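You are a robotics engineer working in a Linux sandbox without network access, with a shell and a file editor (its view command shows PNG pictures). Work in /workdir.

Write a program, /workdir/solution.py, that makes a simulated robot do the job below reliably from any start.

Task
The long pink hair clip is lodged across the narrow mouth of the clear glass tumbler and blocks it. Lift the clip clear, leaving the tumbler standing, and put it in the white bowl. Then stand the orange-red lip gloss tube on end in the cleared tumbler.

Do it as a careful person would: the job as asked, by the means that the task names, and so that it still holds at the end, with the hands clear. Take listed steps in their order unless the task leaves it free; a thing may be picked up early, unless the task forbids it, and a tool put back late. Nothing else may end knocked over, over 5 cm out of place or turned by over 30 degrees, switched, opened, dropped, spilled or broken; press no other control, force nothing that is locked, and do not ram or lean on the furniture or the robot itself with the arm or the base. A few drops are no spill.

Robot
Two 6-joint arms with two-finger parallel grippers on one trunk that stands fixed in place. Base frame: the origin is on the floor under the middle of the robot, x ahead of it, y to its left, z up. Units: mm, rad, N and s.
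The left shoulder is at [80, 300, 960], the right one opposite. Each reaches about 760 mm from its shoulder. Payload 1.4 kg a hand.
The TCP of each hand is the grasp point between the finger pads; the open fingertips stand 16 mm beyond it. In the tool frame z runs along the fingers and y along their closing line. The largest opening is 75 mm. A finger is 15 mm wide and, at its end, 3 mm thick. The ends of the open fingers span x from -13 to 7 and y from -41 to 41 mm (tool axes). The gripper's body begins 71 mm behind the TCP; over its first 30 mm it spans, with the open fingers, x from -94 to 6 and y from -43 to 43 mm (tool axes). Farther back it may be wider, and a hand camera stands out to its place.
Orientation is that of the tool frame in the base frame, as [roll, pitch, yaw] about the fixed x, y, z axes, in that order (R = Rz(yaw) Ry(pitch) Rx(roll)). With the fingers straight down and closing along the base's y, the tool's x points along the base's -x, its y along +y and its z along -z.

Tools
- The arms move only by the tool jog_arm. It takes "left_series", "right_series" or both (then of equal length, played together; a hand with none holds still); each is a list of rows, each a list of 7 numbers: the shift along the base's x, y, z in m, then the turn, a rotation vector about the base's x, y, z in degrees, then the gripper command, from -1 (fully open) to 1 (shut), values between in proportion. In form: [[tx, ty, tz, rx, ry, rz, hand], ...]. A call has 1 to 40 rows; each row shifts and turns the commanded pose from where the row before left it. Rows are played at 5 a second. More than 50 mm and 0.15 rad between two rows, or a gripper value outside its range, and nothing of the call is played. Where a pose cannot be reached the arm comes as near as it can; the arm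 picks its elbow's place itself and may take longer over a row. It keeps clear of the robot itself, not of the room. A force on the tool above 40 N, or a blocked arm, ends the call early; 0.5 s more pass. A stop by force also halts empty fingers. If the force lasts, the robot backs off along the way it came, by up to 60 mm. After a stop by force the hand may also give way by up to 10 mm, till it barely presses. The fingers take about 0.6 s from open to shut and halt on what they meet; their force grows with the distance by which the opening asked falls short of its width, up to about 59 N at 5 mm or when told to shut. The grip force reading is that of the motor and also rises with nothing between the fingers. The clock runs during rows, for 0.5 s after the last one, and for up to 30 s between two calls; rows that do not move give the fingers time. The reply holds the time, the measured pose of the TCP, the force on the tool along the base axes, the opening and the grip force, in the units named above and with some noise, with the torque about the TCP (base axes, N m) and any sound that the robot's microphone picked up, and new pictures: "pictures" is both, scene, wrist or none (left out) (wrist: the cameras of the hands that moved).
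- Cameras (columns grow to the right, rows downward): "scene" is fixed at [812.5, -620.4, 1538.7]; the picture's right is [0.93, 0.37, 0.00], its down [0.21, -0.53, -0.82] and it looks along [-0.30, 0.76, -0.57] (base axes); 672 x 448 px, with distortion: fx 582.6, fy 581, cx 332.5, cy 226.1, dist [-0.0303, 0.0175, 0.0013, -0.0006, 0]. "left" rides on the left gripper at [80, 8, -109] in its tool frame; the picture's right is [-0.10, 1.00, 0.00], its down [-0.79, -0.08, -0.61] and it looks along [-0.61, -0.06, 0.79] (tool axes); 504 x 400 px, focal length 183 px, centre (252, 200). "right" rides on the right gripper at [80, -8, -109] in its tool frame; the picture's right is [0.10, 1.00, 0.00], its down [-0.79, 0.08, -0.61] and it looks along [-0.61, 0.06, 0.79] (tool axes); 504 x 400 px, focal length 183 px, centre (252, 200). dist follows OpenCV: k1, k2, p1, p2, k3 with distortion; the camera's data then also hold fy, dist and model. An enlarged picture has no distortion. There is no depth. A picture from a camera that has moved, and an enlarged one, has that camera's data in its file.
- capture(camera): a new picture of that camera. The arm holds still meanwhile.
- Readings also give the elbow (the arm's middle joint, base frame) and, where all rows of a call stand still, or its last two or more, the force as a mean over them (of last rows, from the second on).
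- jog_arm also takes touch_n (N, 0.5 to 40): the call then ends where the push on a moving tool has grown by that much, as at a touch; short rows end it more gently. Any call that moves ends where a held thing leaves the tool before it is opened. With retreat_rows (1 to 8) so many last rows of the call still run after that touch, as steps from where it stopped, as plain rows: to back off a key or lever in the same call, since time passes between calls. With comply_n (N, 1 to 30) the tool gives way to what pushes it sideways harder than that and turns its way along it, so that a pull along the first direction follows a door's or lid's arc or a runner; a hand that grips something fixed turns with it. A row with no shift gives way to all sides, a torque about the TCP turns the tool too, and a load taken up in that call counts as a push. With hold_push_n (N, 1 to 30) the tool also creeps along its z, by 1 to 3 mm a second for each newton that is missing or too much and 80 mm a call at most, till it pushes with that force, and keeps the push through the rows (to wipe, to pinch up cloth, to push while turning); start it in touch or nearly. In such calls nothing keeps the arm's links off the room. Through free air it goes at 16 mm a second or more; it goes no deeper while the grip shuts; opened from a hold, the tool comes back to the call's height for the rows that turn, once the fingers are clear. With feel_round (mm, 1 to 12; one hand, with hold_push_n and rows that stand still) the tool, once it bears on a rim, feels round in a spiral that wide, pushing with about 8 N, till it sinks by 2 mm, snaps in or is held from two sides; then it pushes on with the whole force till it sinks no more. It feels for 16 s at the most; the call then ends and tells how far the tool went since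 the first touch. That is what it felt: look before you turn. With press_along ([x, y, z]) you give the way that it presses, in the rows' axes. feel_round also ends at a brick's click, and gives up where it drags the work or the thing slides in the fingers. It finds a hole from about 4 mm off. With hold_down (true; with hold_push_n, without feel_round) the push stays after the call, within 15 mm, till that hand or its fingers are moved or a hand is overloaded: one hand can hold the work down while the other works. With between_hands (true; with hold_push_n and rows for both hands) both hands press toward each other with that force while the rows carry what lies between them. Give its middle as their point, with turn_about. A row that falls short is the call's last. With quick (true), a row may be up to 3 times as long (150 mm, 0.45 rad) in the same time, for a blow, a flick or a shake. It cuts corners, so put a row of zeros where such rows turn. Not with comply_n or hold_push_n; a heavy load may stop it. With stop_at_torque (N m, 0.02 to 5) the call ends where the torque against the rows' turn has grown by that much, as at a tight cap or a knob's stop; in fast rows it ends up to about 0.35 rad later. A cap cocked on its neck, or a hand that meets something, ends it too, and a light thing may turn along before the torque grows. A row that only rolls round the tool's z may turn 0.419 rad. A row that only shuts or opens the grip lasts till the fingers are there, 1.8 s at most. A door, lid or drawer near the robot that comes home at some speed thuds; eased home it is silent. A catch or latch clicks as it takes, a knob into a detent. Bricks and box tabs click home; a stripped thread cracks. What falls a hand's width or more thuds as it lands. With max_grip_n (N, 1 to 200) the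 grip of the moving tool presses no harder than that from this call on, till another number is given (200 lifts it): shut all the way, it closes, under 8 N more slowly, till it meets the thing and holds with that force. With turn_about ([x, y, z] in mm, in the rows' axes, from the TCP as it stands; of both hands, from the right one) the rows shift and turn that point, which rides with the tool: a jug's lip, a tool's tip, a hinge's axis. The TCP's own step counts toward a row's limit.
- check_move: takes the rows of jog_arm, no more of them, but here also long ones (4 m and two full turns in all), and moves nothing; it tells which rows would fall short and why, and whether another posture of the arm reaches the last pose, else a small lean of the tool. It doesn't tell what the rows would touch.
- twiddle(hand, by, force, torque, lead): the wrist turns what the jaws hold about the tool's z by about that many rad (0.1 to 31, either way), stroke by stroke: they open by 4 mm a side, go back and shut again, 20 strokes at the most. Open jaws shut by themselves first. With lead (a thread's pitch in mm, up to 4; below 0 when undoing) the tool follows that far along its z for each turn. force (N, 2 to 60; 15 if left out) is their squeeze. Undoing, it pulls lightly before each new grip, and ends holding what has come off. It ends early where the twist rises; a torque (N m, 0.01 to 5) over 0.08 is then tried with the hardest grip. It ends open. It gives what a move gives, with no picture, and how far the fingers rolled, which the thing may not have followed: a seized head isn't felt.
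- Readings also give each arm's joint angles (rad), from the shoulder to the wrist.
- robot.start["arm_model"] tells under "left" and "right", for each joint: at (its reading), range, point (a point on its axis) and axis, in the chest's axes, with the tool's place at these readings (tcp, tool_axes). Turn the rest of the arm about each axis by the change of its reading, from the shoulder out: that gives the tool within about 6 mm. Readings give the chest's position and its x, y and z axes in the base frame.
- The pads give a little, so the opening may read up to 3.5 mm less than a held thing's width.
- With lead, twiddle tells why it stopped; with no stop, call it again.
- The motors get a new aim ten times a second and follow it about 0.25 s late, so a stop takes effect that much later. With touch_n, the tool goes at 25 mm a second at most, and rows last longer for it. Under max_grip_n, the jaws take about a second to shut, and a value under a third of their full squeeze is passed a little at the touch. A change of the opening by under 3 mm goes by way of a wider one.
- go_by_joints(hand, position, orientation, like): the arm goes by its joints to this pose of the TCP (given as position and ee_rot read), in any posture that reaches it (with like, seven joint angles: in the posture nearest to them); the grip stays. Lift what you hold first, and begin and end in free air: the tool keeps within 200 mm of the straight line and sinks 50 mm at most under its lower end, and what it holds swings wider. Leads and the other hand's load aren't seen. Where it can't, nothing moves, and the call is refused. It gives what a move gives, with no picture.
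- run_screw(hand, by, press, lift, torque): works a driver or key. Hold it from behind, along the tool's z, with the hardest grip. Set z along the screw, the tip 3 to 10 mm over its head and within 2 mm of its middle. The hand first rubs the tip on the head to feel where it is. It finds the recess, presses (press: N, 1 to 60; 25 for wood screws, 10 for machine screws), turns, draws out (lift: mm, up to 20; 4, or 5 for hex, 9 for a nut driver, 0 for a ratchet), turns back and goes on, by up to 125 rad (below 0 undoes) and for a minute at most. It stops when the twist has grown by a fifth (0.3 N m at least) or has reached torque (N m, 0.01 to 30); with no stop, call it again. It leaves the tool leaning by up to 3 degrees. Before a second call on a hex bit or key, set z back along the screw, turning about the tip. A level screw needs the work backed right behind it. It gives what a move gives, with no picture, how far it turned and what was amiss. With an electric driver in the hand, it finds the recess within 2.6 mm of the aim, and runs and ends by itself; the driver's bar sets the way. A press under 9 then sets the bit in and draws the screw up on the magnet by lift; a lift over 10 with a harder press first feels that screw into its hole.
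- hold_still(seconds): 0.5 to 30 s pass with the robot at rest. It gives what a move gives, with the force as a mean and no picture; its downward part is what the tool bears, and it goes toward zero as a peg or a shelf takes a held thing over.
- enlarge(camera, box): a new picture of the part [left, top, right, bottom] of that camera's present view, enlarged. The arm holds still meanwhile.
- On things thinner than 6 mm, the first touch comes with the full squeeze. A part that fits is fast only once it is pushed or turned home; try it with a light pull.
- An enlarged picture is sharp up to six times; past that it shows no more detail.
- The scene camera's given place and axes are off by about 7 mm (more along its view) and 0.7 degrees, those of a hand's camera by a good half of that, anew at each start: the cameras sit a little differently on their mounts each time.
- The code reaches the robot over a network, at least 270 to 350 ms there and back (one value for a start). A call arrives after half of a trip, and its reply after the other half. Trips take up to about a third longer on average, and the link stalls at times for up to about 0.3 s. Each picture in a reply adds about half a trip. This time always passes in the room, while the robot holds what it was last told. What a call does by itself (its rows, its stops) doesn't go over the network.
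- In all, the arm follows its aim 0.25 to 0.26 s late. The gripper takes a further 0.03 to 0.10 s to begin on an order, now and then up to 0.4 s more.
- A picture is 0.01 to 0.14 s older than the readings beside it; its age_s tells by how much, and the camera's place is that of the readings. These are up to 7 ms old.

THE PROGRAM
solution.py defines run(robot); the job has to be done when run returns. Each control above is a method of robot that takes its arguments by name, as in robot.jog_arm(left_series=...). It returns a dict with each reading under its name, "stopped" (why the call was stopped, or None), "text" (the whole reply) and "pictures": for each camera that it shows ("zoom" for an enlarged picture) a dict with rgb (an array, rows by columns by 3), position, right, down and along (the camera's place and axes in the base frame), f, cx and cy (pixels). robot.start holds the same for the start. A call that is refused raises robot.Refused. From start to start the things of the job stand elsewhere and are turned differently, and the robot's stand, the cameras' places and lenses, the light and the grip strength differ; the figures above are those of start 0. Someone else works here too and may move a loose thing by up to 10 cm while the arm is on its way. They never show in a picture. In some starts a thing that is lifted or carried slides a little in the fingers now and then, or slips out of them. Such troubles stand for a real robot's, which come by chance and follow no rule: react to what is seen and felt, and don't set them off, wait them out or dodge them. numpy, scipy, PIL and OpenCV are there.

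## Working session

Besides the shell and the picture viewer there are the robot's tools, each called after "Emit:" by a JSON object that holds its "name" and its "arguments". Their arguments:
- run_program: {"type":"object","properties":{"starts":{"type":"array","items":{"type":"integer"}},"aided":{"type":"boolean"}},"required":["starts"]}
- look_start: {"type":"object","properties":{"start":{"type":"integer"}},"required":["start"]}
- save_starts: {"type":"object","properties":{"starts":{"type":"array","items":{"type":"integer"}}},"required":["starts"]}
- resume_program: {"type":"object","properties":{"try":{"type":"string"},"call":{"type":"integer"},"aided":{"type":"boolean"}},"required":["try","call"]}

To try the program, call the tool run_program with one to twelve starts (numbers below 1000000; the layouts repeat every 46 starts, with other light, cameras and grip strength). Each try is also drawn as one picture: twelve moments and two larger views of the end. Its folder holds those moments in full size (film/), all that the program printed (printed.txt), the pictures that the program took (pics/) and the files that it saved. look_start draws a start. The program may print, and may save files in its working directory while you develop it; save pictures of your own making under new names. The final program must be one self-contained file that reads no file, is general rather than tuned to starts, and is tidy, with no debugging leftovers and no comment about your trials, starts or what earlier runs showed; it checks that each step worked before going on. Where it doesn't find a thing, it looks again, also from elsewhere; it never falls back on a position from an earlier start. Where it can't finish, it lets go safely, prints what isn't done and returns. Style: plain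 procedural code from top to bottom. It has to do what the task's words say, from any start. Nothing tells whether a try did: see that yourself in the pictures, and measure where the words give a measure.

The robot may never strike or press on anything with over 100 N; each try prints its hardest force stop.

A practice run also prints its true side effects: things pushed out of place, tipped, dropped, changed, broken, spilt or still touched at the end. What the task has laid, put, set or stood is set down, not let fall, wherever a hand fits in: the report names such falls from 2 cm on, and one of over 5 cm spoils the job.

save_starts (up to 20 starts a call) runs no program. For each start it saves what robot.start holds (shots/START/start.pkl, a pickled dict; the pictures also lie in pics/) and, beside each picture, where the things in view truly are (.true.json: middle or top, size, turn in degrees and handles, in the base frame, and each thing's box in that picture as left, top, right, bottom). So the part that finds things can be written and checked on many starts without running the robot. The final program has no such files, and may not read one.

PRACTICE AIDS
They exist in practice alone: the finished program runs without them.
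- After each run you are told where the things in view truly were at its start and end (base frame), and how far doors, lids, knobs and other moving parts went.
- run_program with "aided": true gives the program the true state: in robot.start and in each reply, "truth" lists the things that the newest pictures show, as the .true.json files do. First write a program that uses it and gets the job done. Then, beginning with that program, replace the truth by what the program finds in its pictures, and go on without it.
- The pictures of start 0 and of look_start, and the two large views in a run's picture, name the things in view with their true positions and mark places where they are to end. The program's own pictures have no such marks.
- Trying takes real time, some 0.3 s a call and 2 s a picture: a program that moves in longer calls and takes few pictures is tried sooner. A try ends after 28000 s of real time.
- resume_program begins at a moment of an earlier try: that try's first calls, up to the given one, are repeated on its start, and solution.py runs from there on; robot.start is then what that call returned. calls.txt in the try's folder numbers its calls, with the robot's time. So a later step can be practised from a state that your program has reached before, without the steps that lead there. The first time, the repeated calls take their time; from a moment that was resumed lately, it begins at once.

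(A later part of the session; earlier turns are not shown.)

Emit:
{"name": "run_program", "arguments": {"starts": [40,41,42,43,44,45,1000,2000,3000,4001,5000,6000]}}

```text
start 40: the program ran to its end; ended at 157 s after 104 calls; force stops 0; side effects: none; picture: runs/022_start40/film.png
truly, at the start (base frame, mm): banana hair clip middle [611.0, 275.0, 922.0], turned -65.0 degrees; mixing dish middle [560.0, 31.0, 843.0], turned 43.0 degrees; lip gloss tube middle [690.0, -70.0, 850.0], turned -180.0 degrees; tumbler middle [606.0, 273.0, 866.0], turned -65.0 degrees; banana hair clip clasp middle [610.0, 270.0, 932.0], turned to -0.0 degrees (shut 0.0, open 100.0); fitness watch middle [655.0, -225.0, 829.0], turned -120.0 degrees; charging puck middle [653.0, -228.0, 823.0], turned 180.0 degrees; shallow vanity drawer middle [654.0, -294.0, 687.0], slid to 0.0 (shut 0.0, open 330.0); end vanity drawer middle [653.0, 342.0, 687.0], slid to 0.0 (shut 0.0, open 330.0); watch cord middle [741.0, -284.0, 877.0]; lip gloss tube cap middle [690.0, -70.0, 890.0], turned -180.0 degrees; blush case lid middle [776.0, -285.0, 868.0], turned to -0.0 degrees (shut 0.0, open 110.0); blush case middle [776.0, -285.0, 853.0], turned -80.0 degrees; balm tin lid middle [778.0, -284.0, 838.0], turned -120.0 degrees; balm tin middle [778.0, -284.0, 830.0], turned -120.0 degrees; dark hair ribbon middle [237.0, 655.0, 1053.0], its own corners [[216.0, 639.0, 927.0], [251.0, 641.0, 925.0], [254.0, 682.0, 938.0], [221.0, 668.0, 935.0]], 12% lying open
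truly, at the end (base frame, mm): banana hair clip middle [573.0, 36.0, 856.0], turned -87.0 degrees; mixing dish middle [560.0, 32.0, 843.0], turned 41.0 degrees; lip gloss tube middle [609.0, 272.0, 862.0], turned -140.0 degrees; tumbler middle [606.0, 273.0, 866.0], turned -65.0 degrees; lip gloss tube cap middle [609.0, 272.0, 902.0], turned -140.0 degrees; fitness watch middle [655.0, -225.0, 829.0], turned -120.0 degrees; dark hair ribbon middle [237.0, 655.0, 1053.0], its own corners [[216.0, 639.0, 927.0], [251.0, 641.0, 925.0], [254.0, 682.0, 938.0], [221.0, 668.0, 935.0]], 12% lying open; banana hair clip clasp middle [566.0, 31.0, 863.0], turned to -0.0 degrees (shut 0.0, open 100.0); cat figurine middle [372.0, 698.0, 1152.0], turned 0.0 degrees; watch cord middle [741.0, -284.0, 877.0]; sheep figurine middle [515.0, 699.0, 1137.0], turned 0.0 degrees; pillar candle middle [322.0, 706.0, 1171.0], turned -180.0 degrees; end vanity drawer middle [653.0, 342.0, 687.0], slid to 0.0 (shut 0.0, open 330.0); pillar candle middle [274.0, 707.0, 1171.0], turned 180.0 degrees; toadstool figurine middle [438.0, 721.0, 1167.0], turned 0.0 degrees; soap bar middle [745.0, -426.0, 834.0], turned -72.0 degrees
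truly, parts that move: banana hair clip clasp turns from 0 (shut) to 100 (open) degrees: -0 at the start, -0 to -0 on the way, -0 at the end; shallow vanity drawer slides from 0 (shut) to 330 (open) mm: 0 at the start, 0 to 0 on the way, 0 at the end; end vanity drawer slides from 0 (shut) to 330 (open) mm: 0 at the start, 0 to 0 on the way, 0 at the end; blush case lid turns from 0 (shut) to 110 (open) degrees: -0 at the start, -0 to -0 on the way, -0 at the end
The hair clip lies in the bowl and the lip gloss tube stands in the tumbler.

start 41: the program ran to its end; ended at 172 s after 100 calls; force stops 0; side effects: none; picture: runs/022_start41/film.png
truly, at the start (base frame, mm): banana hair clip middle [603.0, 326.0, 922.0], turned 168.0 degrees; mixing dish middle [523.0, -27.0, 843.0], turned -115.0 degrees; lip gloss tube middle [690.0, -70.0, 850.0], turned -180.0 degrees; tumbler middle [604.0, 331.0, 866.0], turned 168.0 degrees; banana hair clip clasp middle [599.0, 330.0, 932.0], turned to -0.0 degrees (shut 0.0, open 100.0); fitness watch middle [655.0, -225.0, 829.0], turned -120.0 degrees; charging puck middle [653.0, -228.0, 823.0], turned 180.0 degrees; end vanity drawer middle [653.0, 342.0, 687.0], slid to 0.0 (shut 0.0, open 330.0); shallow vanity drawer middle [654.0, -294.0, 687.0], slid to 0.0 (shut 0.0, open 330.0); watch cord middle [741.0, -284.0, 877.0]; lip gloss tube cap middle [690.0, -70.0, 890.0], turned -180.0 degrees; blush case lid middle [776.0, -285.0, 868.0], turned to -0.0 degrees (shut 0.0, open 110.0); blush case middle [776.0, -285.0, 853.0], turned -80.0 degrees; balm tin lid middle [778.0, -284.0, 838.0], turned -120.0 degrees; balm tin middle [778.0, -284.0, 830.0], turned -120.0 degrees; dark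 hair ribbon middle [237.0, 655.0, 1053.0], its own corners [[216.0, 639.0, 927.0], [251.0, 641.0, 925.0], [254.0, 682.0, 938.0], [221.0, 668.0, 935.0]], 12% lying open
truly, at the end (base frame, mm): banana hair clip middle [533.0, -32.0, 856.0], turned 57.0 degrees; mixing dish middle [523.0, -27.0, 843.0], turned -115.0 degrees; lip gloss tube middle [605.0, 334.0, 862.0], turned -148.0 degrees; tumbler middle [604.0, 331.0, 866.0], turned 168.0 degrees; lip gloss tube cap middle [605.0, 334.0, 902.0], turned -148.0 degrees; fitness watch middle [655.0, -225.0, 829.0], turned -120.0 degrees; charging puck middle [653.0, -228.0, 823.0], turned 180.0 degrees; dark hair ribbon middle [237.0, 655.0, 1053.0], its own corners [[216.0, 639.0, 927.0], [251.0, 641.0, 925.0], [254.0, 682.0, 938.0], [221.0, 668.0, 935.0]], 12% lying open; banana hair clip clasp middle [533.0, -26.0, 866.0], turned to -0.0 degrees (shut 0.0, open 100.0); tiger hair ribbon middle [168.0, 645.0, 1094.0], its own corners [[131.0, 646.0, 1012.0], [193.0, 636.0, 1006.0], [196.0, 637.0, 1022.0], [140.0, 676.0, 1020.0]], 13% lying open; watch cord middle [741.0, -284.0, 877.0]; cat figurine middle [372.0, 698.0, 1152.0], turned 0.0 degrees; pillar candle middle [322.0, 706.0, 1171.0], turned -180.0 degrees; sheep figurine middle [515.0, 699.0, 1137.0], turned 0.0 degrees; pillar candle middle [274.0, 707.0, 1171.0], turned 180.0 degrees; soap bar middle [745.0, -426.0, 834.0], turned -72.0 degrees
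truly, parts that move: banana hair clip clasp turns from 0 (shut) to 100 (open) degrees: -0 at the start, -0 to -0 on the way, -0 at the end; end vanity drawer slides from 0 (shut) to 330 (open) mm: 0 at the start, 0 to 0 on the way, 0 at the end; shallow vanity drawer slides from 0 (shut) to 330 (open) mm: 0 at the start, 0 to 0 on the way, 0 at the end; blush case lid turns from 0 (shut) to 110 (open) degrees: -0 at the start, -0 to -0 on the way, -0 at the end
The hair clip lies in the bowl and the lip gloss tube stands in the tumbler.

start 42: the program ran to its end; ended at 250 s after 155 calls; force stops 0; side effects: none; picture: runs/022_start42/film.png
truly, at the start (base frame, mm): banana hair clip middle [626.0, 286.0, 922.0], turned 84.0 degrees; mixing dish middle [609.0, 58.0, 843.0], turned 15.0 degrees; lip gloss tube middle [740.0, -70.0, 850.0], turned -180.0 degrees; tumbler middle [631.0, 285.0, 866.0], turned 84.0 degrees; banana hair clip clasp middle [629.0, 290.0, 932.0], turned to -0.0 degrees (shut 0.0, open 100.0); fitness watch middle [705.0, -225.0, 829.0], turned -120.0 degrees; charging puck middle [703.0, -228.0, 823.0], turned 180.0 degrees; shallow vanity drawer middle [704.0, -294.0, 687.0], slid to 0.0 (shut 0.0, open 330.0); end vanity drawer middle [703.0, 342.0, 687.0], slid to 0.0 (shut 0.0, open 330.0); watch cord middle [791.0, -284.0, 877.0]; dark hair ribbon middle [287.0, 655.0, 1053.0], its own corners [[266.0, 639.0, 927.0], [301.0, 641.0, 925.0], [304.0, 682.0, 938.0], [271.0, 668.0, 935.0]], 12% lying open; lip gloss tube cap middle [740.0, -70.0, 890.0], turned -180.0 degrees; soap bar middle [795.0, -426.0, 834.0], turned -72.0 degrees; blush case lid middle [826.0, -285.0, 868.0], turned to -0.0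 degrees (shut 0.0, open 110.0); blush case middle [826.0, -285.0, 853.0], turned -80.0 degrees; balm tin lid middle [828.0, -284.0, 838.0], turned -120.0 degrees
truly, at the end (base frame, mm): banana hair clip middle [612.0, 48.0, 856.0], turned 27.0 degrees; mixing dish middle [608.0, 58.0, 843.0], turned 17.0 degrees; lip gloss tube middle [630.0, 287.0, 862.0], turned -108.0 degrees; tumbler middle [631.0, 286.0, 866.0], turned 83.0 degrees; lip gloss tube cap middle [630.0, 287.0, 902.0], turned -108.0 degrees; dark hair ribbon middle [287.0, 655.0, 1053.0], its own corners [[266.0, 639.0, 927.0], [301.0, 641.0, 925.0], [304.0, 682.0, 938.0], [271.0, 668.0, 935.0]], 12% lying open; tiger hair ribbon middle [218.0, 645.0, 1094.0], its own corners [[181.0, 646.0, 1012.0], [243.0, 636.0, 1006.0], [246.0, 637.0, 1022.0], [190.0, 676.0, 1020.0]], 13% lying open; black hair ribbon middle [303.0, 539.0, 1326.0], its own corners [[267.0, 543.0, 1215.0], [310.0, 537.0, 1208.0], [333.0, 545.0, 1233.0], [285.0, 537.0, 1226.0]], 7% lying open; floral hair ribbon middle [231.0, 537.0, 1316.0], its own corners [[189.0, 543.0, 1187.0], [253.0, 524.0, 1179.0], [274.0, 545.0, 1225.0], [203.0, 534.0, 1215.0]], 7% lying open; banana hair clip clasp middle [615.0, 53.0, 866.0], turned to -0.0 degrees (shut 0.0, open 100.0); fitness watch middle [705.0, -225.0, 829.0], turned -120.0 degrees; charging puck middle [703.0, -228.0, 823.0], turned 180.0 degrees; cat figurine middle [422.0, 698.0, 1152.0], turned 0.0 degrees; pillar candle middle [372.0, 706.0, 1171.0], turned -180.0 degrees; pillar candle middle [324.0, 707.0, 1171.0], turned 180.0 degrees; washcloth middle [142.0, -642.0, 825.0], its own corners [[290.0, -585.0, 823.0], [10.0, -560.0, 823.0], [8.0, -566.0, 829.0], [287.0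, -590.0, 829.0]], 53% lying open
truly, parts that move: banana hair clip clasp turns from 0 (shut) to 100 (open) degrees: -0 at the start, -0 to -0 on the way, -0 at the end; shallow vanity drawer slides from 0 (shut) to 330 (open) mm: 0 at the start, 0 to 0 on the way, 0 at the end; end vanity drawer slides from 0 (shut) to 330 (open) mm: 0 at the start, 0 to 0 on the way, 0 at the end; blush case lid turns from 0 (shut) to 110 (open) degrees: -0 at the start, -0 to -0 on the way, -0 at the end
The hair clip lies in the bowl and the lip gloss tube stands in the tumbler.

start 43: the program ran to its end; ended at 133 s after 68 calls; force stops 0; side effects: none; picture: runs/022_start43/film.png
truly, at the start (base frame, mm): banana hair clip middle [587.0, 196.0, 922.0], turned 39.0 degrees; mixing dish middle [783.0, 21.0, 843.0], turned -90.0 degrees; lip gloss tube middle [740.0, -70.0, 850.0], turned -180.0 degrees; tumbler middle [590.0, 192.0, 866.0], turned 39.0 degrees; banana hair clip clasp middle [592.0, 197.0, 932.0], turned to -0.0 degrees (shut 0.0, open 100.0); fitness watch middle [705.0, -225.0, 829.0], turned -120.0 degrees; charging puck middle [703.0, -228.0, 823.0], turned 180.0 degrees; shallow vanity drawer middle [704.0, -294.0, 687.0], slid to 0.0 (shut 0.0, open 330.0); end vanity drawer middle [703.0, 342.0, 687.0], slid to 0.0 (shut 0.0, open 330.0); watch cord middle [791.0, -284.0, 877.0]; lip gloss tube cap middle [740.0, -70.0, 890.0], turned -180.0 degrees; soap bar middle [795.0, -426.0, 834.0], turned -72.0 degrees; blush case lid middle [826.0, -285.0, 868.0], turned to -0.0 degrees (shut 0.0, open 110.0); blush case middle [826.0, -285.0, 853.0], turned -80.0 degrees; washcloth middle [142.0, -642.0, 825.0], its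 own corners [[290.0, -585.0, 823.0], [10.0, -560.0, 823.0], [8.0, -566.0, 829.0], [287.0, -590.0, 829.0]], 53% lying open; balm tin lid middle [828.0, -284.0, 838.0], turned -120.0 degrees
truly, at the end (base frame, mm): banana hair clip middle [550.0, -36.0, 830.0], turned -158.0 degrees; mixing dish middle [783.0, 21.0, 843.0], turned -90.0 degrees; lip gloss tube middle [740.0, -70.0, 850.0], turned -180.0 degrees; tumbler middle [592.0, 190.0, 866.0], turned 38.0 degrees; banana hair clip clasp middle [540.0, -42.0, 830.0], turned to -0.0 degrees (shut 0.0, open 100.0); fitness watch middle [705.0, -225.0, 829.0], turned -120.0 degrees; charging puck middle [703.0, -228.0, 823.0], turned 180.0 degrees; watch cord middle [791.0, -284.0, 877.0]; washcloth middle [142.0, -642.0, 825.0], its own corners [[290.0, -585.0, 823.0], [10.0, -560.0, 823.0], [8.0, -566.0, 829.0], [287.0, -590.0, 829.0]], 53% lying open
truly, parts that move: banana hair clip clasp turns from 0 (shut) to 100 (open) degrees: -0 at the start, -0 to -0 on the way, -0 at the end; shallow vanity drawer slides from 0 (shut) to 330 (open) mm: 0 at the start, 0 to 0 on the way, 0 at the end; end vanity drawer slides from 0 (shut) to 330 (open) mm: 0 at the start, 0 to 0 on the way, 0 at the end; blush case lid turns from 0 (shut) to 110 (open) degrees: -0 at the start, -0 to -0 on the way, -0 at the end
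Setting the clip down on the counter.
Stopping: neither hand can take the clip and reach the bowl with it.
Not done: the hair clip is not in the bowl.
Not done: the lip gloss tube does not stand in the tumbler.

start 44: the program ran to its end; ended at 304 s after 183 calls; force stops 2, the hardest at 40 N; side effects: none; picture: runs/022_start44/film.png
truly, at the start (base frame, mm): banana hair clip middle [671.0, 225.0, 922.0], turned 12.0 degrees; mixing dish middle [744.0, 29.0, 843.0], turned -95.0 degrees; lip gloss tube middle [740.0, -70.0, 850.0], turned -180.0 degrees; tumbler middle [672.0, 220.0, 866.0], turned 12.0 degrees; banana hair clip clasp middle [676.0, 223.0, 932.0], turned to -0.0 degrees (shut 0.0, open 100.0); fitness watch middle [705.0, -225.0, 829.0], turned -120.0 degrees; shallow vanity drawer middle [704.0, -294.0, 687.0], slid to 0.0 (shut 0.0, open 330.0); end vanity drawer middle [703.0, 342.0, 687.0], slid to 0.0 (shut 0.0, open 330.0); watch cord middle [791.0, -284.0, 877.0]; lip gloss tube cap middle [740.0, -70.0, 890.0], turned -180.0 degrees; soap bar middle [795.0, -426.0, 834.0], turned -72.0 degrees; blush case lid middle [826.0, -285.0, 868.0], turned to -0.0 degrees (shut 0.0, open 110.0); blush case middle [826.0, -285.0, 853.0], turned -80.0 degrees; washcloth middle [142.0, -642.0, 825.0], its own corners [[290.0, -585.0, 823.0], [10.0, -560.0, 823.0], [8.0, -566.0, 829.0], [287.0, -590.0, 829.0]], 53% lying open; balm tin lid middle [828.0, -284.0, 838.0], turned -120.0 degrees; balm tin middle [828.0, -284.0, 830.0], turned -120.0 degrees
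truly, at the end (base frame, mm): banana hair clip middle [749.0, 38.0, 856.0], turned 168.0 degrees; mixing dish middle [743.0, 27.0, 843.0], turned -99.0 degrees; lip gloss tube middle [678.0, 222.0, 862.0], turned -133.0 degrees; tumbler middle [672.0, 220.0, 866.0], turned 12.0 degrees; lip gloss tube cap middle [678.0, 222.0, 902.0], turned -133.0 degrees; fitness watch middle [705.0, -225.0, 829.0], turned -120.0 degrees; charging puck middle [703.0, -228.0, 823.0], turned 180.0 degrees; watch cord middle [791.0, -284.0, 877.0]; washcloth middle [142.0, -642.0, 825.0], its own corners [[290.0, -585.0, 823.0], [10.0, -560.0, 823.0], [8.0, -566.0, 829.0], [287.0, -590.0, 829.0]], 53% lying open
truly, parts that move: banana hair clip clasp turns from 0 (shut) to 100 (open) degrees: -0 at the start, -0 to -0 on the way, -0 at the end; shallow vanity drawer slides from 0 (shut) to 330 (open) mm: 0 at the start, 0 to 0 on the way, 0 at the end; end vanity drawer slides from 0 (shut) to 330 (open) mm: 0 at the start, 0 to 0 on the way, 0 at the end; blush case lid turns from 0 (shut) to 110 (open) degrees: -0 at the start, -0 to -0 on the way, -0 at the end
The left arm was stopped: stopped in row 2 (left hand): the force on the tool passed its limit at 40 N (the readings are from after the stop); the commanded pose is now the measured one
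The left arm was stopped: stopped in row 7 (left hand): the force on the tool passed its limit at 40 N (the readings are from after the stop); the commanded pose is now the measured one
The hair clip lies in the bowl and the lip gloss tube stands in the tumbler.

start 45: the program ran to its end; ended at 169 s after 101 calls; force stops 0; side effects: none; picture: runs/022_start45/film.png
truly, at the start (base frame, mm): banana hair clip middle [621.0, 308.0, 922.0], turned 180.0 degrees; mixing dish middle [583.0, 46.0, 843.0], turned 83.0 degrees; lip gloss tube middle [690.0, -70.0, 850.0], turned -180.0 degrees; tumbler middle [621.0, 313.0, 866.0], turned 180.0 degrees; banana hair clip clasp middle [616.0, 311.0, 932.0], turned to -0.0 degrees (shut 0.0, open 100.0); fitness watch middle [655.0, -225.0, 829.0], turned -120.0 degrees; charging puck middle [653.0, -228.0, 823.0], turned 180.0 degrees; shallow vanity drawer middle [654.0, -294.0, 687.0], slid to 0.0 (shut 0.0, open 330.0); end vanity drawer middle [653.0, 342.0, 687.0], slid to 0.0 (shut 0.0, open 330.0); watch cord middle [741.0, -284.0, 877.0]; soap bar middle [745.0, -426.0, 834.0], turned -72.0 degrees; lip gloss tube cap middle [690.0, -70.0, 890.0], turned -180.0 degrees; blush case lid middle [776.0, -285.0, 868.0], turned to -0.0 degrees (shut 0.0, open 110.0); blush case middle [776.0, -285.0, 853.0], turned -80.0 degrees; balm tin lid middle [778.0, -284.0, 838.0], turned -120.0 degrees; balm tin middle [778.0, -284.0, 830.0], turned -120.0 degrees
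truly, at the end (base frame, mm): banana hair clip middle [590.0, 38.0, 856.0], turned 38.0 degrees; mixing dish middle [583.0, 46.0, 843.0], turned 83.0 degrees; lip gloss tube middle [617.0, 315.0, 862.0], turned 176.0 degrees; tumbler middle [621.0, 313.0, 866.0], turned 180.0 degrees; lip gloss tube cap middle [617.0, 315.0, 902.0], turned 176.0 degrees; fitness watch middle [655.0, -225.0, 829.0], turned -120.0 degrees; charging puck middle [653.0, -228.0, 823.0], turned 180.0 degrees; banana hair clip clasp middle [592.0, 43.0, 866.0], turned to -0.0 degrees (shut 0.0, open 100.0); watch cord middle [741.0, -284.0, 877.0]; end vanity drawer middle [653.0, 342.0, 687.0], slid to 0.0 (shut 0.0, open 330.0); soap bar middle [745.0, -426.0, 834.0], turned -72.0 degrees; blush case lid middle [776.0, -285.0, 868.0], turned to -0.0 degrees (shut 0.0, open 110.0); shallow vanity drawer middle [654.0, -294.0, 687.0], slid to 0.0 (shut 0.0, open 330.0); blush case middle [776.0, -285.0, 853.0], turned -80.0 degrees; balm tin lid middle [778.0, -284.0, 838.0], turned -120.0 degrees
truly, parts that move: banana hair clip clasp turns from 0 (shut) to 100 (open) degrees: -0 at the start, -0 to -0 on the way, -0 at the end; shallow vanity drawer slides from 0 (shut) to 330 (open) mm: 0 at the start, 0 to 0 on the way, 0 at the end; end vanity drawer slides from 0 (shut) to 330 (open) mm: 0 at the start, 0 to 0 on the way, 0 at the end; blush case lid turns from 0 (shut) to 110 (open) degrees: -0 at the start, -0 to -0 on the way, -0 at the end
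The hair clip lies in the bowl and the lip gloss tube stands in the tumbler.

start 1000: the program ran to its end; ended at 171 s after 101 calls; force stops 0; side effects: none; picture: runs/022_start1000/film.png
truly, at the start (base frame, mm): banana hair clip middle [584.0, 392.0, 922.0], turned 89.0 degrees; mixing dish middle [529.0, 113.0, 843.0], turned -157.0 degrees; lip gloss tube middle [690.0, -20.0, 850.0], turned -180.0 degrees; tumbler middle [589.0, 392.0, 866.0], turned 89.0 degrees; dark hair ribbon middle [237.0, 705.0, 1053.0], its own corners [[216.0, 689.0, 927.0], [251.0, 691.0, 925.0], [254.0, 732.0, 938.0], [221.0, 718.0, 935.0]], 12% lying open; fitness watch middle [655.0, -175.0, 829.0], turned -120.0 degrees; charging puck middle [653.0, -178.0, 823.0], turned 180.0 degrees; shallow vanity drawer middle [654.0, -244.0, 687.0], slid to 0.0 (shut 0.0, open 330.0); watch cord middle [741.0, -234.0, 877.0]; soap bar middle [745.0, -376.0, 834.0], turned -72.0 degrees; blush case lid middle [776.0, -235.0, 868.0], turned to -0.0 degrees (shut 0.0, open 110.0); blush case middle [776.0, -235.0, 853.0], turned -80.0 degrees; balm tin lid middle [778.0, -234.0, 838.0], turned -120.0 degrees; balm tin middle [778.0, -234.0, 830.0], turned -120.0 degrees; lip gloss tube cap middle [690.0, -20.0, 890.0], turned -180.0 degrees; banana hair clip clasp middle [587.0, 397.0, 932.0], turned to -0.0 degrees (shut 0.0, open 100.0)
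truly, at the end (base frame, mm): banana hair clip middle [527.0, 103.0, 858.0], turned 165.0 degrees; mixing dish middle [530.0, 113.0, 843.0], turned -158.0 degrees; lip gloss tube middle [585.0, 398.0, 862.0], turned -162.0 degrees; tumbler middle [589.0, 392.0, 866.0], turned 89.0 degrees; lip gloss tube cap middle [585.0, 398.0, 902.0], turned -162.0 degrees; banana hair clip clasp middle [523.0, 112.0, 864.0], turned to -0.0 degrees (shut 0.0, open 100.0); fitness watch middle [655.0, -175.0, 829.0], turned -120.0 degrees; charging puck middle [653.0, -178.0, 823.0], turned 180.0 degrees; dark hair ribbon middle [237.0, 705.0, 1053.0], its own corners [[216.0, 689.0, 927.0], [251.0, 691.0, 925.0], [254.0, 732.0, 938.0], [221.0, 718.0, 935.0]], 12% lying open; watch cord middle [741.0, -234.0, 877.0]; soap bar middle [745.0, -376.0, 834.0], turned -72.0 degrees; washcloth middle [92.0, -592.0, 825.0], its own corners [[240.0, -535.0, 823.0], [-40.0, -510.0, 823.0], [-42.0, -516.0, 829.0], [237.0, -540.0, 829.0]], 53% lying open; blush case lid middle [776.0, -235.0, 868.0], turned to -0.0 degrees (shut 0.0, open 110.0); shallow vanity drawer middle [654.0, -244.0, 687.0], slid to 0.0 (shut 0.0, open 330.0); end vanity drawer middle [653.0, 392.0, 687.0], slid to 0.0 (shut 0.0, open 330.0); blush case middle [776.0, -235.0, 853.0], turned -80.0 degrees
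truly, parts that move: shallow vanity drawer slides from 0 (shut) to 330 (open) mm: 0 at the start, 0 to 0 on the way, 0 at the end; blush case lid turns from 0 (shut) to 110 (open) degrees: -0 at the start, -0 to -0 on the way, -0 at the end; banana hair clip clasp turns from 0 (shut) to 100 (open) degrees: -0 at the start, -0 to -0 on the way, -0 at the end; end vanity drawer slides from 0 (shut) to 330 (open) mm: 0 at the start, 0 to 0 on the way, 0 at the end
The hair clip lies in the bowl and the lip gloss tube stands in the tumbler.

start 2000: the program ran to its end; ended at 157 s after 97 calls; force stops 0; side effects: none; picture: runs/022_start2000/film.png
truly, at the start (base frame, mm): banana hair clip middle [582.0, 246.0, 922.0], turned -84.0 degrees; mixing dish middle [530.0, 45.0, 843.0], turned -83.0 degrees; lip gloss tube middle [690.0, -70.0, 850.0], turned -180.0 degrees; tumbler middle [577.0, 246.0, 866.0], turned -84.0 degrees; banana hair clip clasp middle [580.0, 242.0, 932.0], turned to -0.0 degrees (shut 0.0, open 100.0); fitness watch middle [655.0, -225.0, 829.0], turned -120.0 degrees; charging puck middle [653.0, -228.0, 823.0], turned 180.0 degrees; shallow vanity drawer middle [654.0, -294.0, 687.0], slid to 0.0 (shut 0.0, open 330.0); end vanity drawer middle [653.0, 342.0, 687.0], slid to 0.0 (shut 0.0, open 330.0); watch cord middle [741.0, -284.0, 877.0]; lip gloss tube cap middle [690.0, -70.0, 890.0], turned -180.0 degrees; blush case lid middle [776.0, -285.0, 868.0], turned to -0.0 degrees (shut 0.0, open 110.0); blush case middle [776.0, -285.0, 853.0], turned -80.0 degrees; balm tin lid middle [778.0, -284.0, 838.0], turned -120.0 degrees; balm tin middle [778.0, -284.0, 830.0], turned -120.0 degrees; dark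 hair ribbon middle [237.0, 655.0, 1053.0], its own corners [[216.0, 639.0, 927.0], [251.0, 641.0, 925.0], [254.0, 682.0, 938.0], [221.0, 668.0, 935.0]], 12% lying open
truly, at the end (base frame, mm): banana hair clip middle [543.0, 50.0, 856.0], turned -77.0 degrees; mixing dish middle [532.0, 47.0, 843.0], turned -79.0 degrees; lip gloss tube middle [574.0, 250.0, 862.0], turned -179.0 degrees; tumbler middle [577.0, 246.0, 866.0], turned -84.0 degrees; lip gloss tube cap middle [574.0, 250.0, 902.0], turned -179.0 degrees; banana hair clip clasp middle [537.0, 44.0, 863.0], turned to -0.0 degrees (shut 0.0, open 100.0); fitness watch middle [655.0, -225.0, 829.0], turned -120.0 degrees; dark hair ribbon middle [237.0, 655.0, 1053.0], its own corners [[216.0, 639.0, 927.0], [251.0, 641.0, 925.0], [254.0, 682.0, 938.0], [221.0, 668.0, 935.0]], 12% lying open; watch cord middle [741.0, -284.0, 877.0]; cat figurine middle [372.0, 698.0, 1152.0], turned 0.0 degrees; black hair ribbon middle [253.0, 539.0, 1326.0], its own corners [[217.0, 543.0, 1215.0], [260.0, 537.0, 1208.0], [283.0, 545.0, 1233.0], [235.0, 537.0, 1226.0]], 7% lying open; end vanity drawer middle [653.0, 342.0, 687.0], slid to 0.0 (shut 0.0, open 330.0); sheep figurine middle [515.0, 699.0, 1137.0], turned 0.0 degrees; pillar candle middle [322.0, 706.0, 1171.0], turned -180.0 degrees; toadstool figurine middle [438.0, 721.0, 1167.0], turned 0.0 degrees; soap bar middle [745.0, -426.0, 834.0], turned -72.0 degrees
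truly, parts that move: banana hair clip clasp turns from 0 (shut) to 100 (open) degrees: -0 at the start, -0 to -0 on the way, -0 at the end; shallow vanity drawer slides from 0 (shut) to 330 (open) mm: 0 at the start, 0 to 0 on the way, 0 at the end; end vanity drawer slides from 0 (shut) to 330 (open) mm: 0 at the start, 0 to 0 on the way, 0 at the end; blush case lid turns from 0 (shut) to 110 (open) degrees: -0 at the start, -0 to -0 on the way, -0 at the end
The hair clip lies in the bowl and the lip gloss tube stands in the tumbler.

start 3000: the program ran to its end; ended at 253 s after 154 calls; force stops 0; side effects: none; picture: runs/022_start3000/film.png
truly, at the start (base frame, mm): banana hair clip middle [698.0, 105.0, 922.0], turned 23.0 degrees; mixing dish middle [558.0, -100.0, 843.0], turned 63.0 degrees; lip gloss tube middle [690.0, -170.0, 850.0], turned -180.0 degrees; tumbler middle [700.0, 100.0, 866.0], turned 23.0 degrees; fitness watch middle [655.0, -325.0, 829.0], turned -120.0 degrees; lip gloss tube cap middle [690.0, -170.0, 890.0], turned -180.0 degrees; end vanity drawer middle [653.0, 242.0, 687.0], slid to 0.0 (shut 0.0, open 330.0); shallow vanity drawer middle [654.0, -394.0, 687.0], slid to 0.0 (shut 0.0, open 330.0); dark hair ribbon middle [237.0, 555.0, 1053.0], its own corners [[216.0, 539.0, 927.0], [251.0, 541.0, 925.0], [254.0, 582.0, 938.0], [221.0, 568.0, 935.0]], 12% lying open; watch cord middle [741.0, -384.0, 877.0]; banana hair clip clasp middle [703.0, 104.0, 932.0], turned to -0.0 degrees (shut 0.0, open 100.0); blush case middle [776.0, -385.0, 853.0], turned -80.0 degrees; balm tin lid middle [778.0, -384.0, 838.0], turned -120.0 degrees; balm tin middle [778.0, -384.0, 830.0], turned -120.0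 degrees; tiger hair ribbon middle [168.0, 545.0, 1094.0], its own corners [[131.0, 546.0, 1012.0], [193.0, 536.0, 1006.0], [196.0, 537.0, 1022.0], [140.0, 576.0, 1020.0]], 13% lying open; cat figurine middle [372.0, 598.0, 1152.0], turned 0.0 degrees
truly, at the end (base frame, mm): banana hair clip middle [550.0, -95.0, 856.0], turned 50.0 degrees; mixing dish middle [559.0, -101.0, 843.0], turned 63.0 degrees; lip gloss tube middle [701.0, 96.0, 862.0], turned 148.0 degrees; tumbler middle [700.0, 100.0, 866.0], turned 23.0 degrees; cat figurine middle [372.0, 598.0, 1152.0], turned 0.0 degrees; tiger hair ribbon middle [168.0, 545.0, 1094.0], its own corners [[131.0, 546.0, 1012.0], [193.0, 536.0, 1006.0], [196.0, 537.0, 1022.0], [140.0, 576.0, 1020.0]], 13% lying open; banana hair clip clasp middle [559.0, -96.0, 863.0], turned to -0.0 degrees (shut 0.0, open 100.0); pillar candle middle [322.0, 606.0, 1171.0], turned -180.0 degrees; fitness watch middle [655.0, -325.0, 829.0], turned -120.0 degrees; sheep figurine middle [515.0, 599.0, 1137.0], turned 0.0 degrees; charging puck middle [653.0, -328.0, 823.0], turned 180.0 degrees; toadstool figurine middle [438.0, 621.0, 1167.0], turned 0.0 degrees; swab box middle [568.0, 594.0, 1156.0], turned 0.0 degrees; watch cord middle [741.0, -384.0, 877.0]; lip gloss tube cap middle [701.0, 96.0, 902.0], turned 148.0 degrees; end vanity drawer middle [653.0, 242.0, 687.0], slid to 0.0 (shut 0.0, open 330.0)
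truly, parts that move: end vanity drawer slides from 0 (shut) to 330 (open) mm: 0 at the start, 0 to 0 on the way, 0 at the end; shallow vanity drawer slides from 0 (shut) to 330 (open) mm: 0 at the start, 0 to 0 on the way, 0 at the end; banana hair clip clasp turns from 0 (shut) to 100 (open) degrees: -0 at the start, -0 to -0 on the way, -0 at the end; blush case lid turns from 0 (shut) to 110 (open) degrees: -0 at the start, -0 to -0 on the way, -0 at the end
The hair clip lies in the bowl and the lip gloss tube stands in the tumbler.

start 4001: the program ran to its end; ended at 304 s after 187 calls; force stops 0; side effects: none; picture: runs/022_start4001/film.png
truly, at the start (base frame, mm): banana hair clip middle [621.0, 308.0, 922.0], turned 180.0 degrees; mixing dish middle [583.0, 46.0, 843.0], turned 83.0 degrees; lip gloss tube middle [690.0, -70.0, 850.0], turned -180.0 degrees; tumbler middle [621.0, 313.0, 866.0], turned 180.0 degrees; banana hair clip clasp middle [616.0, 311.0, 932.0], turned to -0.0 degrees (shut 0.0, open 100.0); fitness watch middle [655.0, -225.0, 829.0], turned -120.0 degrees; charging puck middle [653.0, -228.0, 823.0], turned 180.0 degrees; shallow vanity drawer middle [654.0, -294.0, 687.0], slid to 0.0 (shut 0.0, open 330.0); end vanity drawer middle [653.0, 342.0, 687.0], slid to 0.0 (shut 0.0, open 330.0); watch cord middle [741.0, -284.0, 877.0]; soap bar middle [745.0, -426.0, 834.0], turned -72.0 degrees; lip gloss tube cap middle [690.0, -70.0, 890.0], turned -180.0 degrees; blush case lid middle [776.0, -285.0, 868.0], turned to -0.0 degrees (shut 0.0, open 110.0); blush case middle [776.0, -285.0, 853.0], turned -80.0 degrees; balm tin lid middle [778.0, -284.0, 838.0], turned -120.0 degrees; balm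 tin middle [778.0, -284.0, 830.0], turned -120.0 degrees
truly, at the end (base frame, mm): banana hair clip middle [593.0, 40.0, 856.0], turned 60.0 degrees; mixing dish middle [583.0, 46.0, 843.0], turned 83.0 degrees; lip gloss tube middle [631.0, 314.0, 862.0], turned -47.0 degrees; tumbler middle [621.0, 313.0, 866.0], turned 180.0 degrees; lip gloss tube cap middle [631.0, 314.0, 902.0], turned -47.0 degrees; fitness watch middle [655.0, -225.0, 829.0], turned -120.0 degrees; charging puck middle [653.0, -228.0, 823.0], turned 180.0 degrees; banana hair clip clasp middle [593.0, 46.0, 866.0], turned to -0.0 degrees (shut 0.0, open 100.0); watch cord middle [741.0, -284.0, 877.0]; soap bar middle [745.0, -426.0, 834.0], turned -72.0 degrees; blush case lid middle [776.0, -285.0, 868.0], turned to -0.0 degrees (shut 0.0, open 110.0); end vanity drawer middle [653.0, 342.0, 687.0], slid to 0.0 (shut 0.0, open 330.0); shallow vanity drawer middle [654.0, -294.0, 687.0], slid to 0.0 (shut 0.0, open 330.0); blush case middle [776.0, -285.0, 853.0], turned -80.0 degrees; balm tin lid middle [778.0, -284.0, 838.0], turned -120.0 degrees; balm tin middle [778.0, -284.0, 830.0], turned -120.0 degrees
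truly, parts that move: banana hair clip clasp turns from 0 (shut) to 100 (open) degrees: -0 at the start, -0 to -0 on the way, -0 at the end; shallow vanity drawer slides from 0 (shut) to 330 (open) mm: 0 at the start, 0 to 0 on the way, 0 at the end; end vanity drawer slides from 0 (shut) to 330 (open) mm: 0 at the start, 0 to 0 on the way, 0 at the end; blush case lid turns from 0 (shut) to 110 (open) degrees: -0 at the start, -0 to -0 on the way, -0 at the end; hair oil bottle pump slides from 0 (shut) to 12 (open) mm: -0 at the start, -0 to -0 on the way, -0 at the end
The left arm was stopped: stopped in row 12 (left hand): the held thing left the tool; the commanded pose is now the measured one
The tube has slipped out of the fingers.
The hair clip lies in the bowl and the lip gloss tube stands in the tumbler.

start 5000: the program ran to its end; ended at 260 s after 163 calls; force stops 0; side effects: none; picture: runs/022_start5000/film.png
truly, at the start (base frame, mm): banana hair clip middle [739.0, 134.0, 922.0], turned 147.0 degrees; mixing dish middle [572.0, 80.0, 843.0], turned -100.0 degrees; lip gloss tube middle [740.0, -70.0, 850.0], turned -180.0 degrees; tumbler middle [742.0, 138.0, 866.0], turned 147.0 degrees; fitness watch middle [705.0, -225.0, 829.0], turned -120.0 degrees; charging puck middle [703.0, -228.0, 823.0], turned 180.0 degrees; shallow vanity drawer middle [704.0, -294.0, 687.0], slid to 0.0 (shut 0.0, open 330.0); end vanity drawer middle [703.0, 342.0, 687.0], slid to 0.0 (shut 0.0, open 330.0); banana hair clip clasp middle [737.0, 139.0, 932.0], turned to -0.0 degrees (shut 0.0, open 100.0); watch cord middle [791.0, -284.0, 877.0]; dark hair ribbon middle [287.0, 655.0, 1053.0], its own corners [[266.0, 639.0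, 927.0], [301.0, 641.0, 925.0], [304.0, 682.0, 938.0], [271.0, 668.0, 935.0]], 12% lying open; lip gloss tube cap middle [740.0, -70.0, 890.0], turned -180.0 degrees; soap bar middle [795.0, -426.0, 834.0], turned -72.0 degrees; blush case lid middle [826.0, -285.0, 868.0], turned to -0.0 degrees (shut 0.0, open 110.0); blush case middle [826.0, -285.0, 853.0], turned -80.0 degrees; balm tin lid middle [828.0, -284.0, 838.0], turned -120.0 degrees
truly, at the end (base frame, mm): banana hair clip middle [562.0, 85.0, 856.0], turned 71.0 degrees; mixing dish middle [572.0, 80.0, 843.0], turned -100.0 degrees; lip gloss tube middle [738.0, 140.0, 862.0], turned 135.0 degrees; tumbler middle [742.0, 138.0, 866.0], turned 147.0 degrees; banana hair clip clasp middle [571.0, 87.0, 863.0], turned to -0.0 degrees (shut 0.0, open 100.0); dark hair ribbon middle [287.0, 655.0, 1053.0], its own corners [[266.0, 639.0, 927.0], [301.0, 641.0, 925.0], [304.0, 682.0, 938.0], [271.0, 668.0, 935.0]], 12% lying open; tiger hair ribbon middle [218.0, 645.0, 1094.0], its own corners [[181.0, 646.0, 1012.0], [243.0, 636.0, 1006.0], [246.0, 637.0, 1022.0], [190.0, 676.0, 1020.0]], 13% lying open; fitness watch middle [705.0, -225.0, 829.0], turned -120.0 degrees; charging puck middle [703.0, -228.0, 823.0], turned 180.0 degrees; cat figurine middle [422.0, 698.0, 1152.0], turned 0.0 degrees; lip gloss tube cap middle [738.0, 140.0, 902.0], turned 135.0 degrees; pillar candle middle [372.0, 706.0, 1171.0], turned -180.0 degrees; pillar candle middle [324.0, 707.0, 1171.0], turned 180.0 degrees; rose hair ribbon middle [153.0, 540.0, 1301.0], its own corners [[107.0, 545.0, 1154.0], [168.0, 534.0, 1144.0], [200.0, 558.0, 1205.0], [136.0, 537.0, 1188.0]], 7% lying open; washcloth middle [142.0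, -642.0, 825.0], its own corners [[290.0, -585.0, 823.0], [10.0, -560.0, 823.0], [8.0, -566.0, 829.0], [287.0, -590.0, 829.0]], 53% lying open
truly, parts that move: shallow vanity drawer slides from 0 (shut) to 330 (open) mm: 0 at the start, 0 to 0 on the way, 0 at the end; end vanity drawer slides from 0 (shut) to 330 (open) mm: 0 at the start, 0 to 0 on the way, 0 at the end; banana hair clip clasp turns from 0 (shut) to 100 (open) degrees: -0 at the start, -0 to -0 on the way, -0 at the end; blush case lid turns from 0 (shut) to 110 (open) degrees: -0 at the start, -0 to -0 on the way, -0 at the end; hair oil bottle pump slides from 0 (shut) to 12 (open) mm: -0 at the start, -0 to -0 on the way, -0 at the end
The hair clip lies in the bowl and the lip gloss tube stands in the tumbler.

start 6000: the program ran to its end; ended at 169 s after 104 calls; force stops 0; side effects: none; picture: runs/022_start6000/film.png
truly, at the start (base frame, mm): banana hair clip middle [525.0, 247.0, 922.0], turned -47.0 degrees; mixing dish middle [687.0, 241.0, 843.0], turned -27.0 degrees; lip gloss tube middle [690.0, -20.0, 850.0], turned -180.0 degrees; tumbler middle [521.0, 244.0, 866.0], turned -47.0 degrees; banana hair clip clasp middle [526.0, 242.0, 932.0], turned to -0.0 degrees (shut 0.0, open 100.0); fitness watch middle [655.0, -175.0, 829.0], turned -120.0 degrees; charging puck middle [653.0, -178.0, 823.0], turned 180.0 degrees; shallow vanity drawer middle [654.0, -244.0, 687.0], slid to 0.0 (shut 0.0, open 330.0); end vanity drawer middle [653.0, 392.0, 687.0], slid to 0.0 (shut 0.0, open 330.0); watch cord middle [741.0, -234.0, 877.0]; soap bar middle [745.0, -376.0, 834.0], turned -72.0 degrees; blush case lid middle [776.0, -235.0, 868.0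], turned to -0.0 degrees (shut 0.0, open 110.0); blush case middle [776.0, -235.0, 853.0], turned -80.0 degrees; balm tin lid middle [778.0, -234.0, 838.0], turned -120.0 degrees; balm tin middle [778.0, -234.0, 830.0], turned -120.0 degrees; lip gloss tube cap middle [690.0, -20.0, 890.0], turned -180.0 degrees
truly, at the end (base frame, mm): banana hair clip middle [695.0, 233.0, 856.0], turned -131.0 degrees; mixing dish middle [687.0, 240.0, 843.0], turned -27.0 degrees; lip gloss tube middle [512.0, 245.0, 862.0], turned 177.0 degrees; tumbler middle [521.0, 244.0, 866.0], turned -47.0 degrees; lip gloss tube cap middle [512.0, 245.0, 902.0], turned 177.0 degrees; banana hair clip clasp middle [686.0, 234.0, 863.0], turned to -0.0 degrees (shut 0.0, open 100.0); fitness watch middle [655.0, -175.0, 829.0], turned -120.0 degrees; charging puck middle [653.0, -178.0, 823.0], turned 180.0 degrees; watch cord middle [741.0, -234.0, 877.0]; dark hair ribbon middle [237.0, 705.0, 1053.0], its own corners [[216.0, 689.0, 927.0], [251.0, 691.0, 925.0], [254.0, 732.0, 938.0], [221.0, 718.0, 935.0]], 12% lying open; soap bar middle [745.0, -376.0, 834.0], turned -72.0 degrees; black hair ribbon middle [253.0, 589.0, 1326.0], its own corners [[217.0, 593.0, 1215.0], [260.0, 587.0, 1208.0], [283.0, 595.0, 1233.0], [235.0, 587.0, 1226.0]], 7% lying open; tiger hair ribbon middle [168.0, 695.0, 1094.0], its own corners [[131.0, 696.0, 1012.0], [193.0, 686.0, 1006.0], [196.0, 687.0, 1022.0], [140.0, 726.0, 1020.0]], 13% lying open; blush case lid middle [776.0, -235.0, 868.0], turned to -0.0 degrees (shut 0.0, open 110.0); end vanity drawer middle [653.0, 392.0, 687.0], slid to 0.0 (shut 0.0, open 330.0); shallow vanity drawer middle [654.0, -244.0, 687.0], slid to 0.0 (shut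 0.0, open 330.0)
truly, parts that move: banana hair clip clasp turns from 0 (shut) to 100 (open) degrees: -0 at the start, -0 to -0 on the way, -0 at the end; shallow vanity drawer slides from 0 (shut) to 330 (open) mm: 0 at the start, 0 to 0 on the way, 0 at the end; end vanity drawer slides from 0 (shut) to 330 (open) mm: 0 at the start, 0 to 0 on the way, 0 at the end; blush case lid turns from 0 (shut) to 110 (open) degrees: -0 at the start, -0 to -0 on the way, -0 at the end
The hair clip lies in the bowl and the lip gloss tube stands in the tumbler.
```

```bash
cd /workdir && ls && wc -l src/*.py solution.py && cp -r src src_022 && cp solution.py solution_022.py
```

```text
ana.py
brief.sh
build.py
c1.py
c2.py
c3.py
c4.py
c5.py
clipset.pkl
cs.py
dev
ed.py
errfit.py
fits.py
kin.py
mkset.py
mont.py
pics
proto.py
reach.py
replay.py
replay2.py
replay3.py
runs
shots
solution.py
src
src_016
src_017
src_021
start0
steps.py
t1.py
t10.py
t11.py
t12.py
t13.py
t14.py
t15.py
t16.py
t2.py
t3.py
t4.py
t5.py
t6.py
t7.py
t8.py
t9.py
tab.py
tr.py
v
vlib.py
wt.py
wt2.py
wt3.py
    22 src/10_head.py
   106 src/20_geom.py
   398 src/30_vision.py
    68 src/35_search.py
   254 src/40_arm.py
   167 src/50_look.py
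   207 src/55_find.py
   234 src/60_plan.py
   359 src/70_act.py
  1794 solution.py
  3609 total
```

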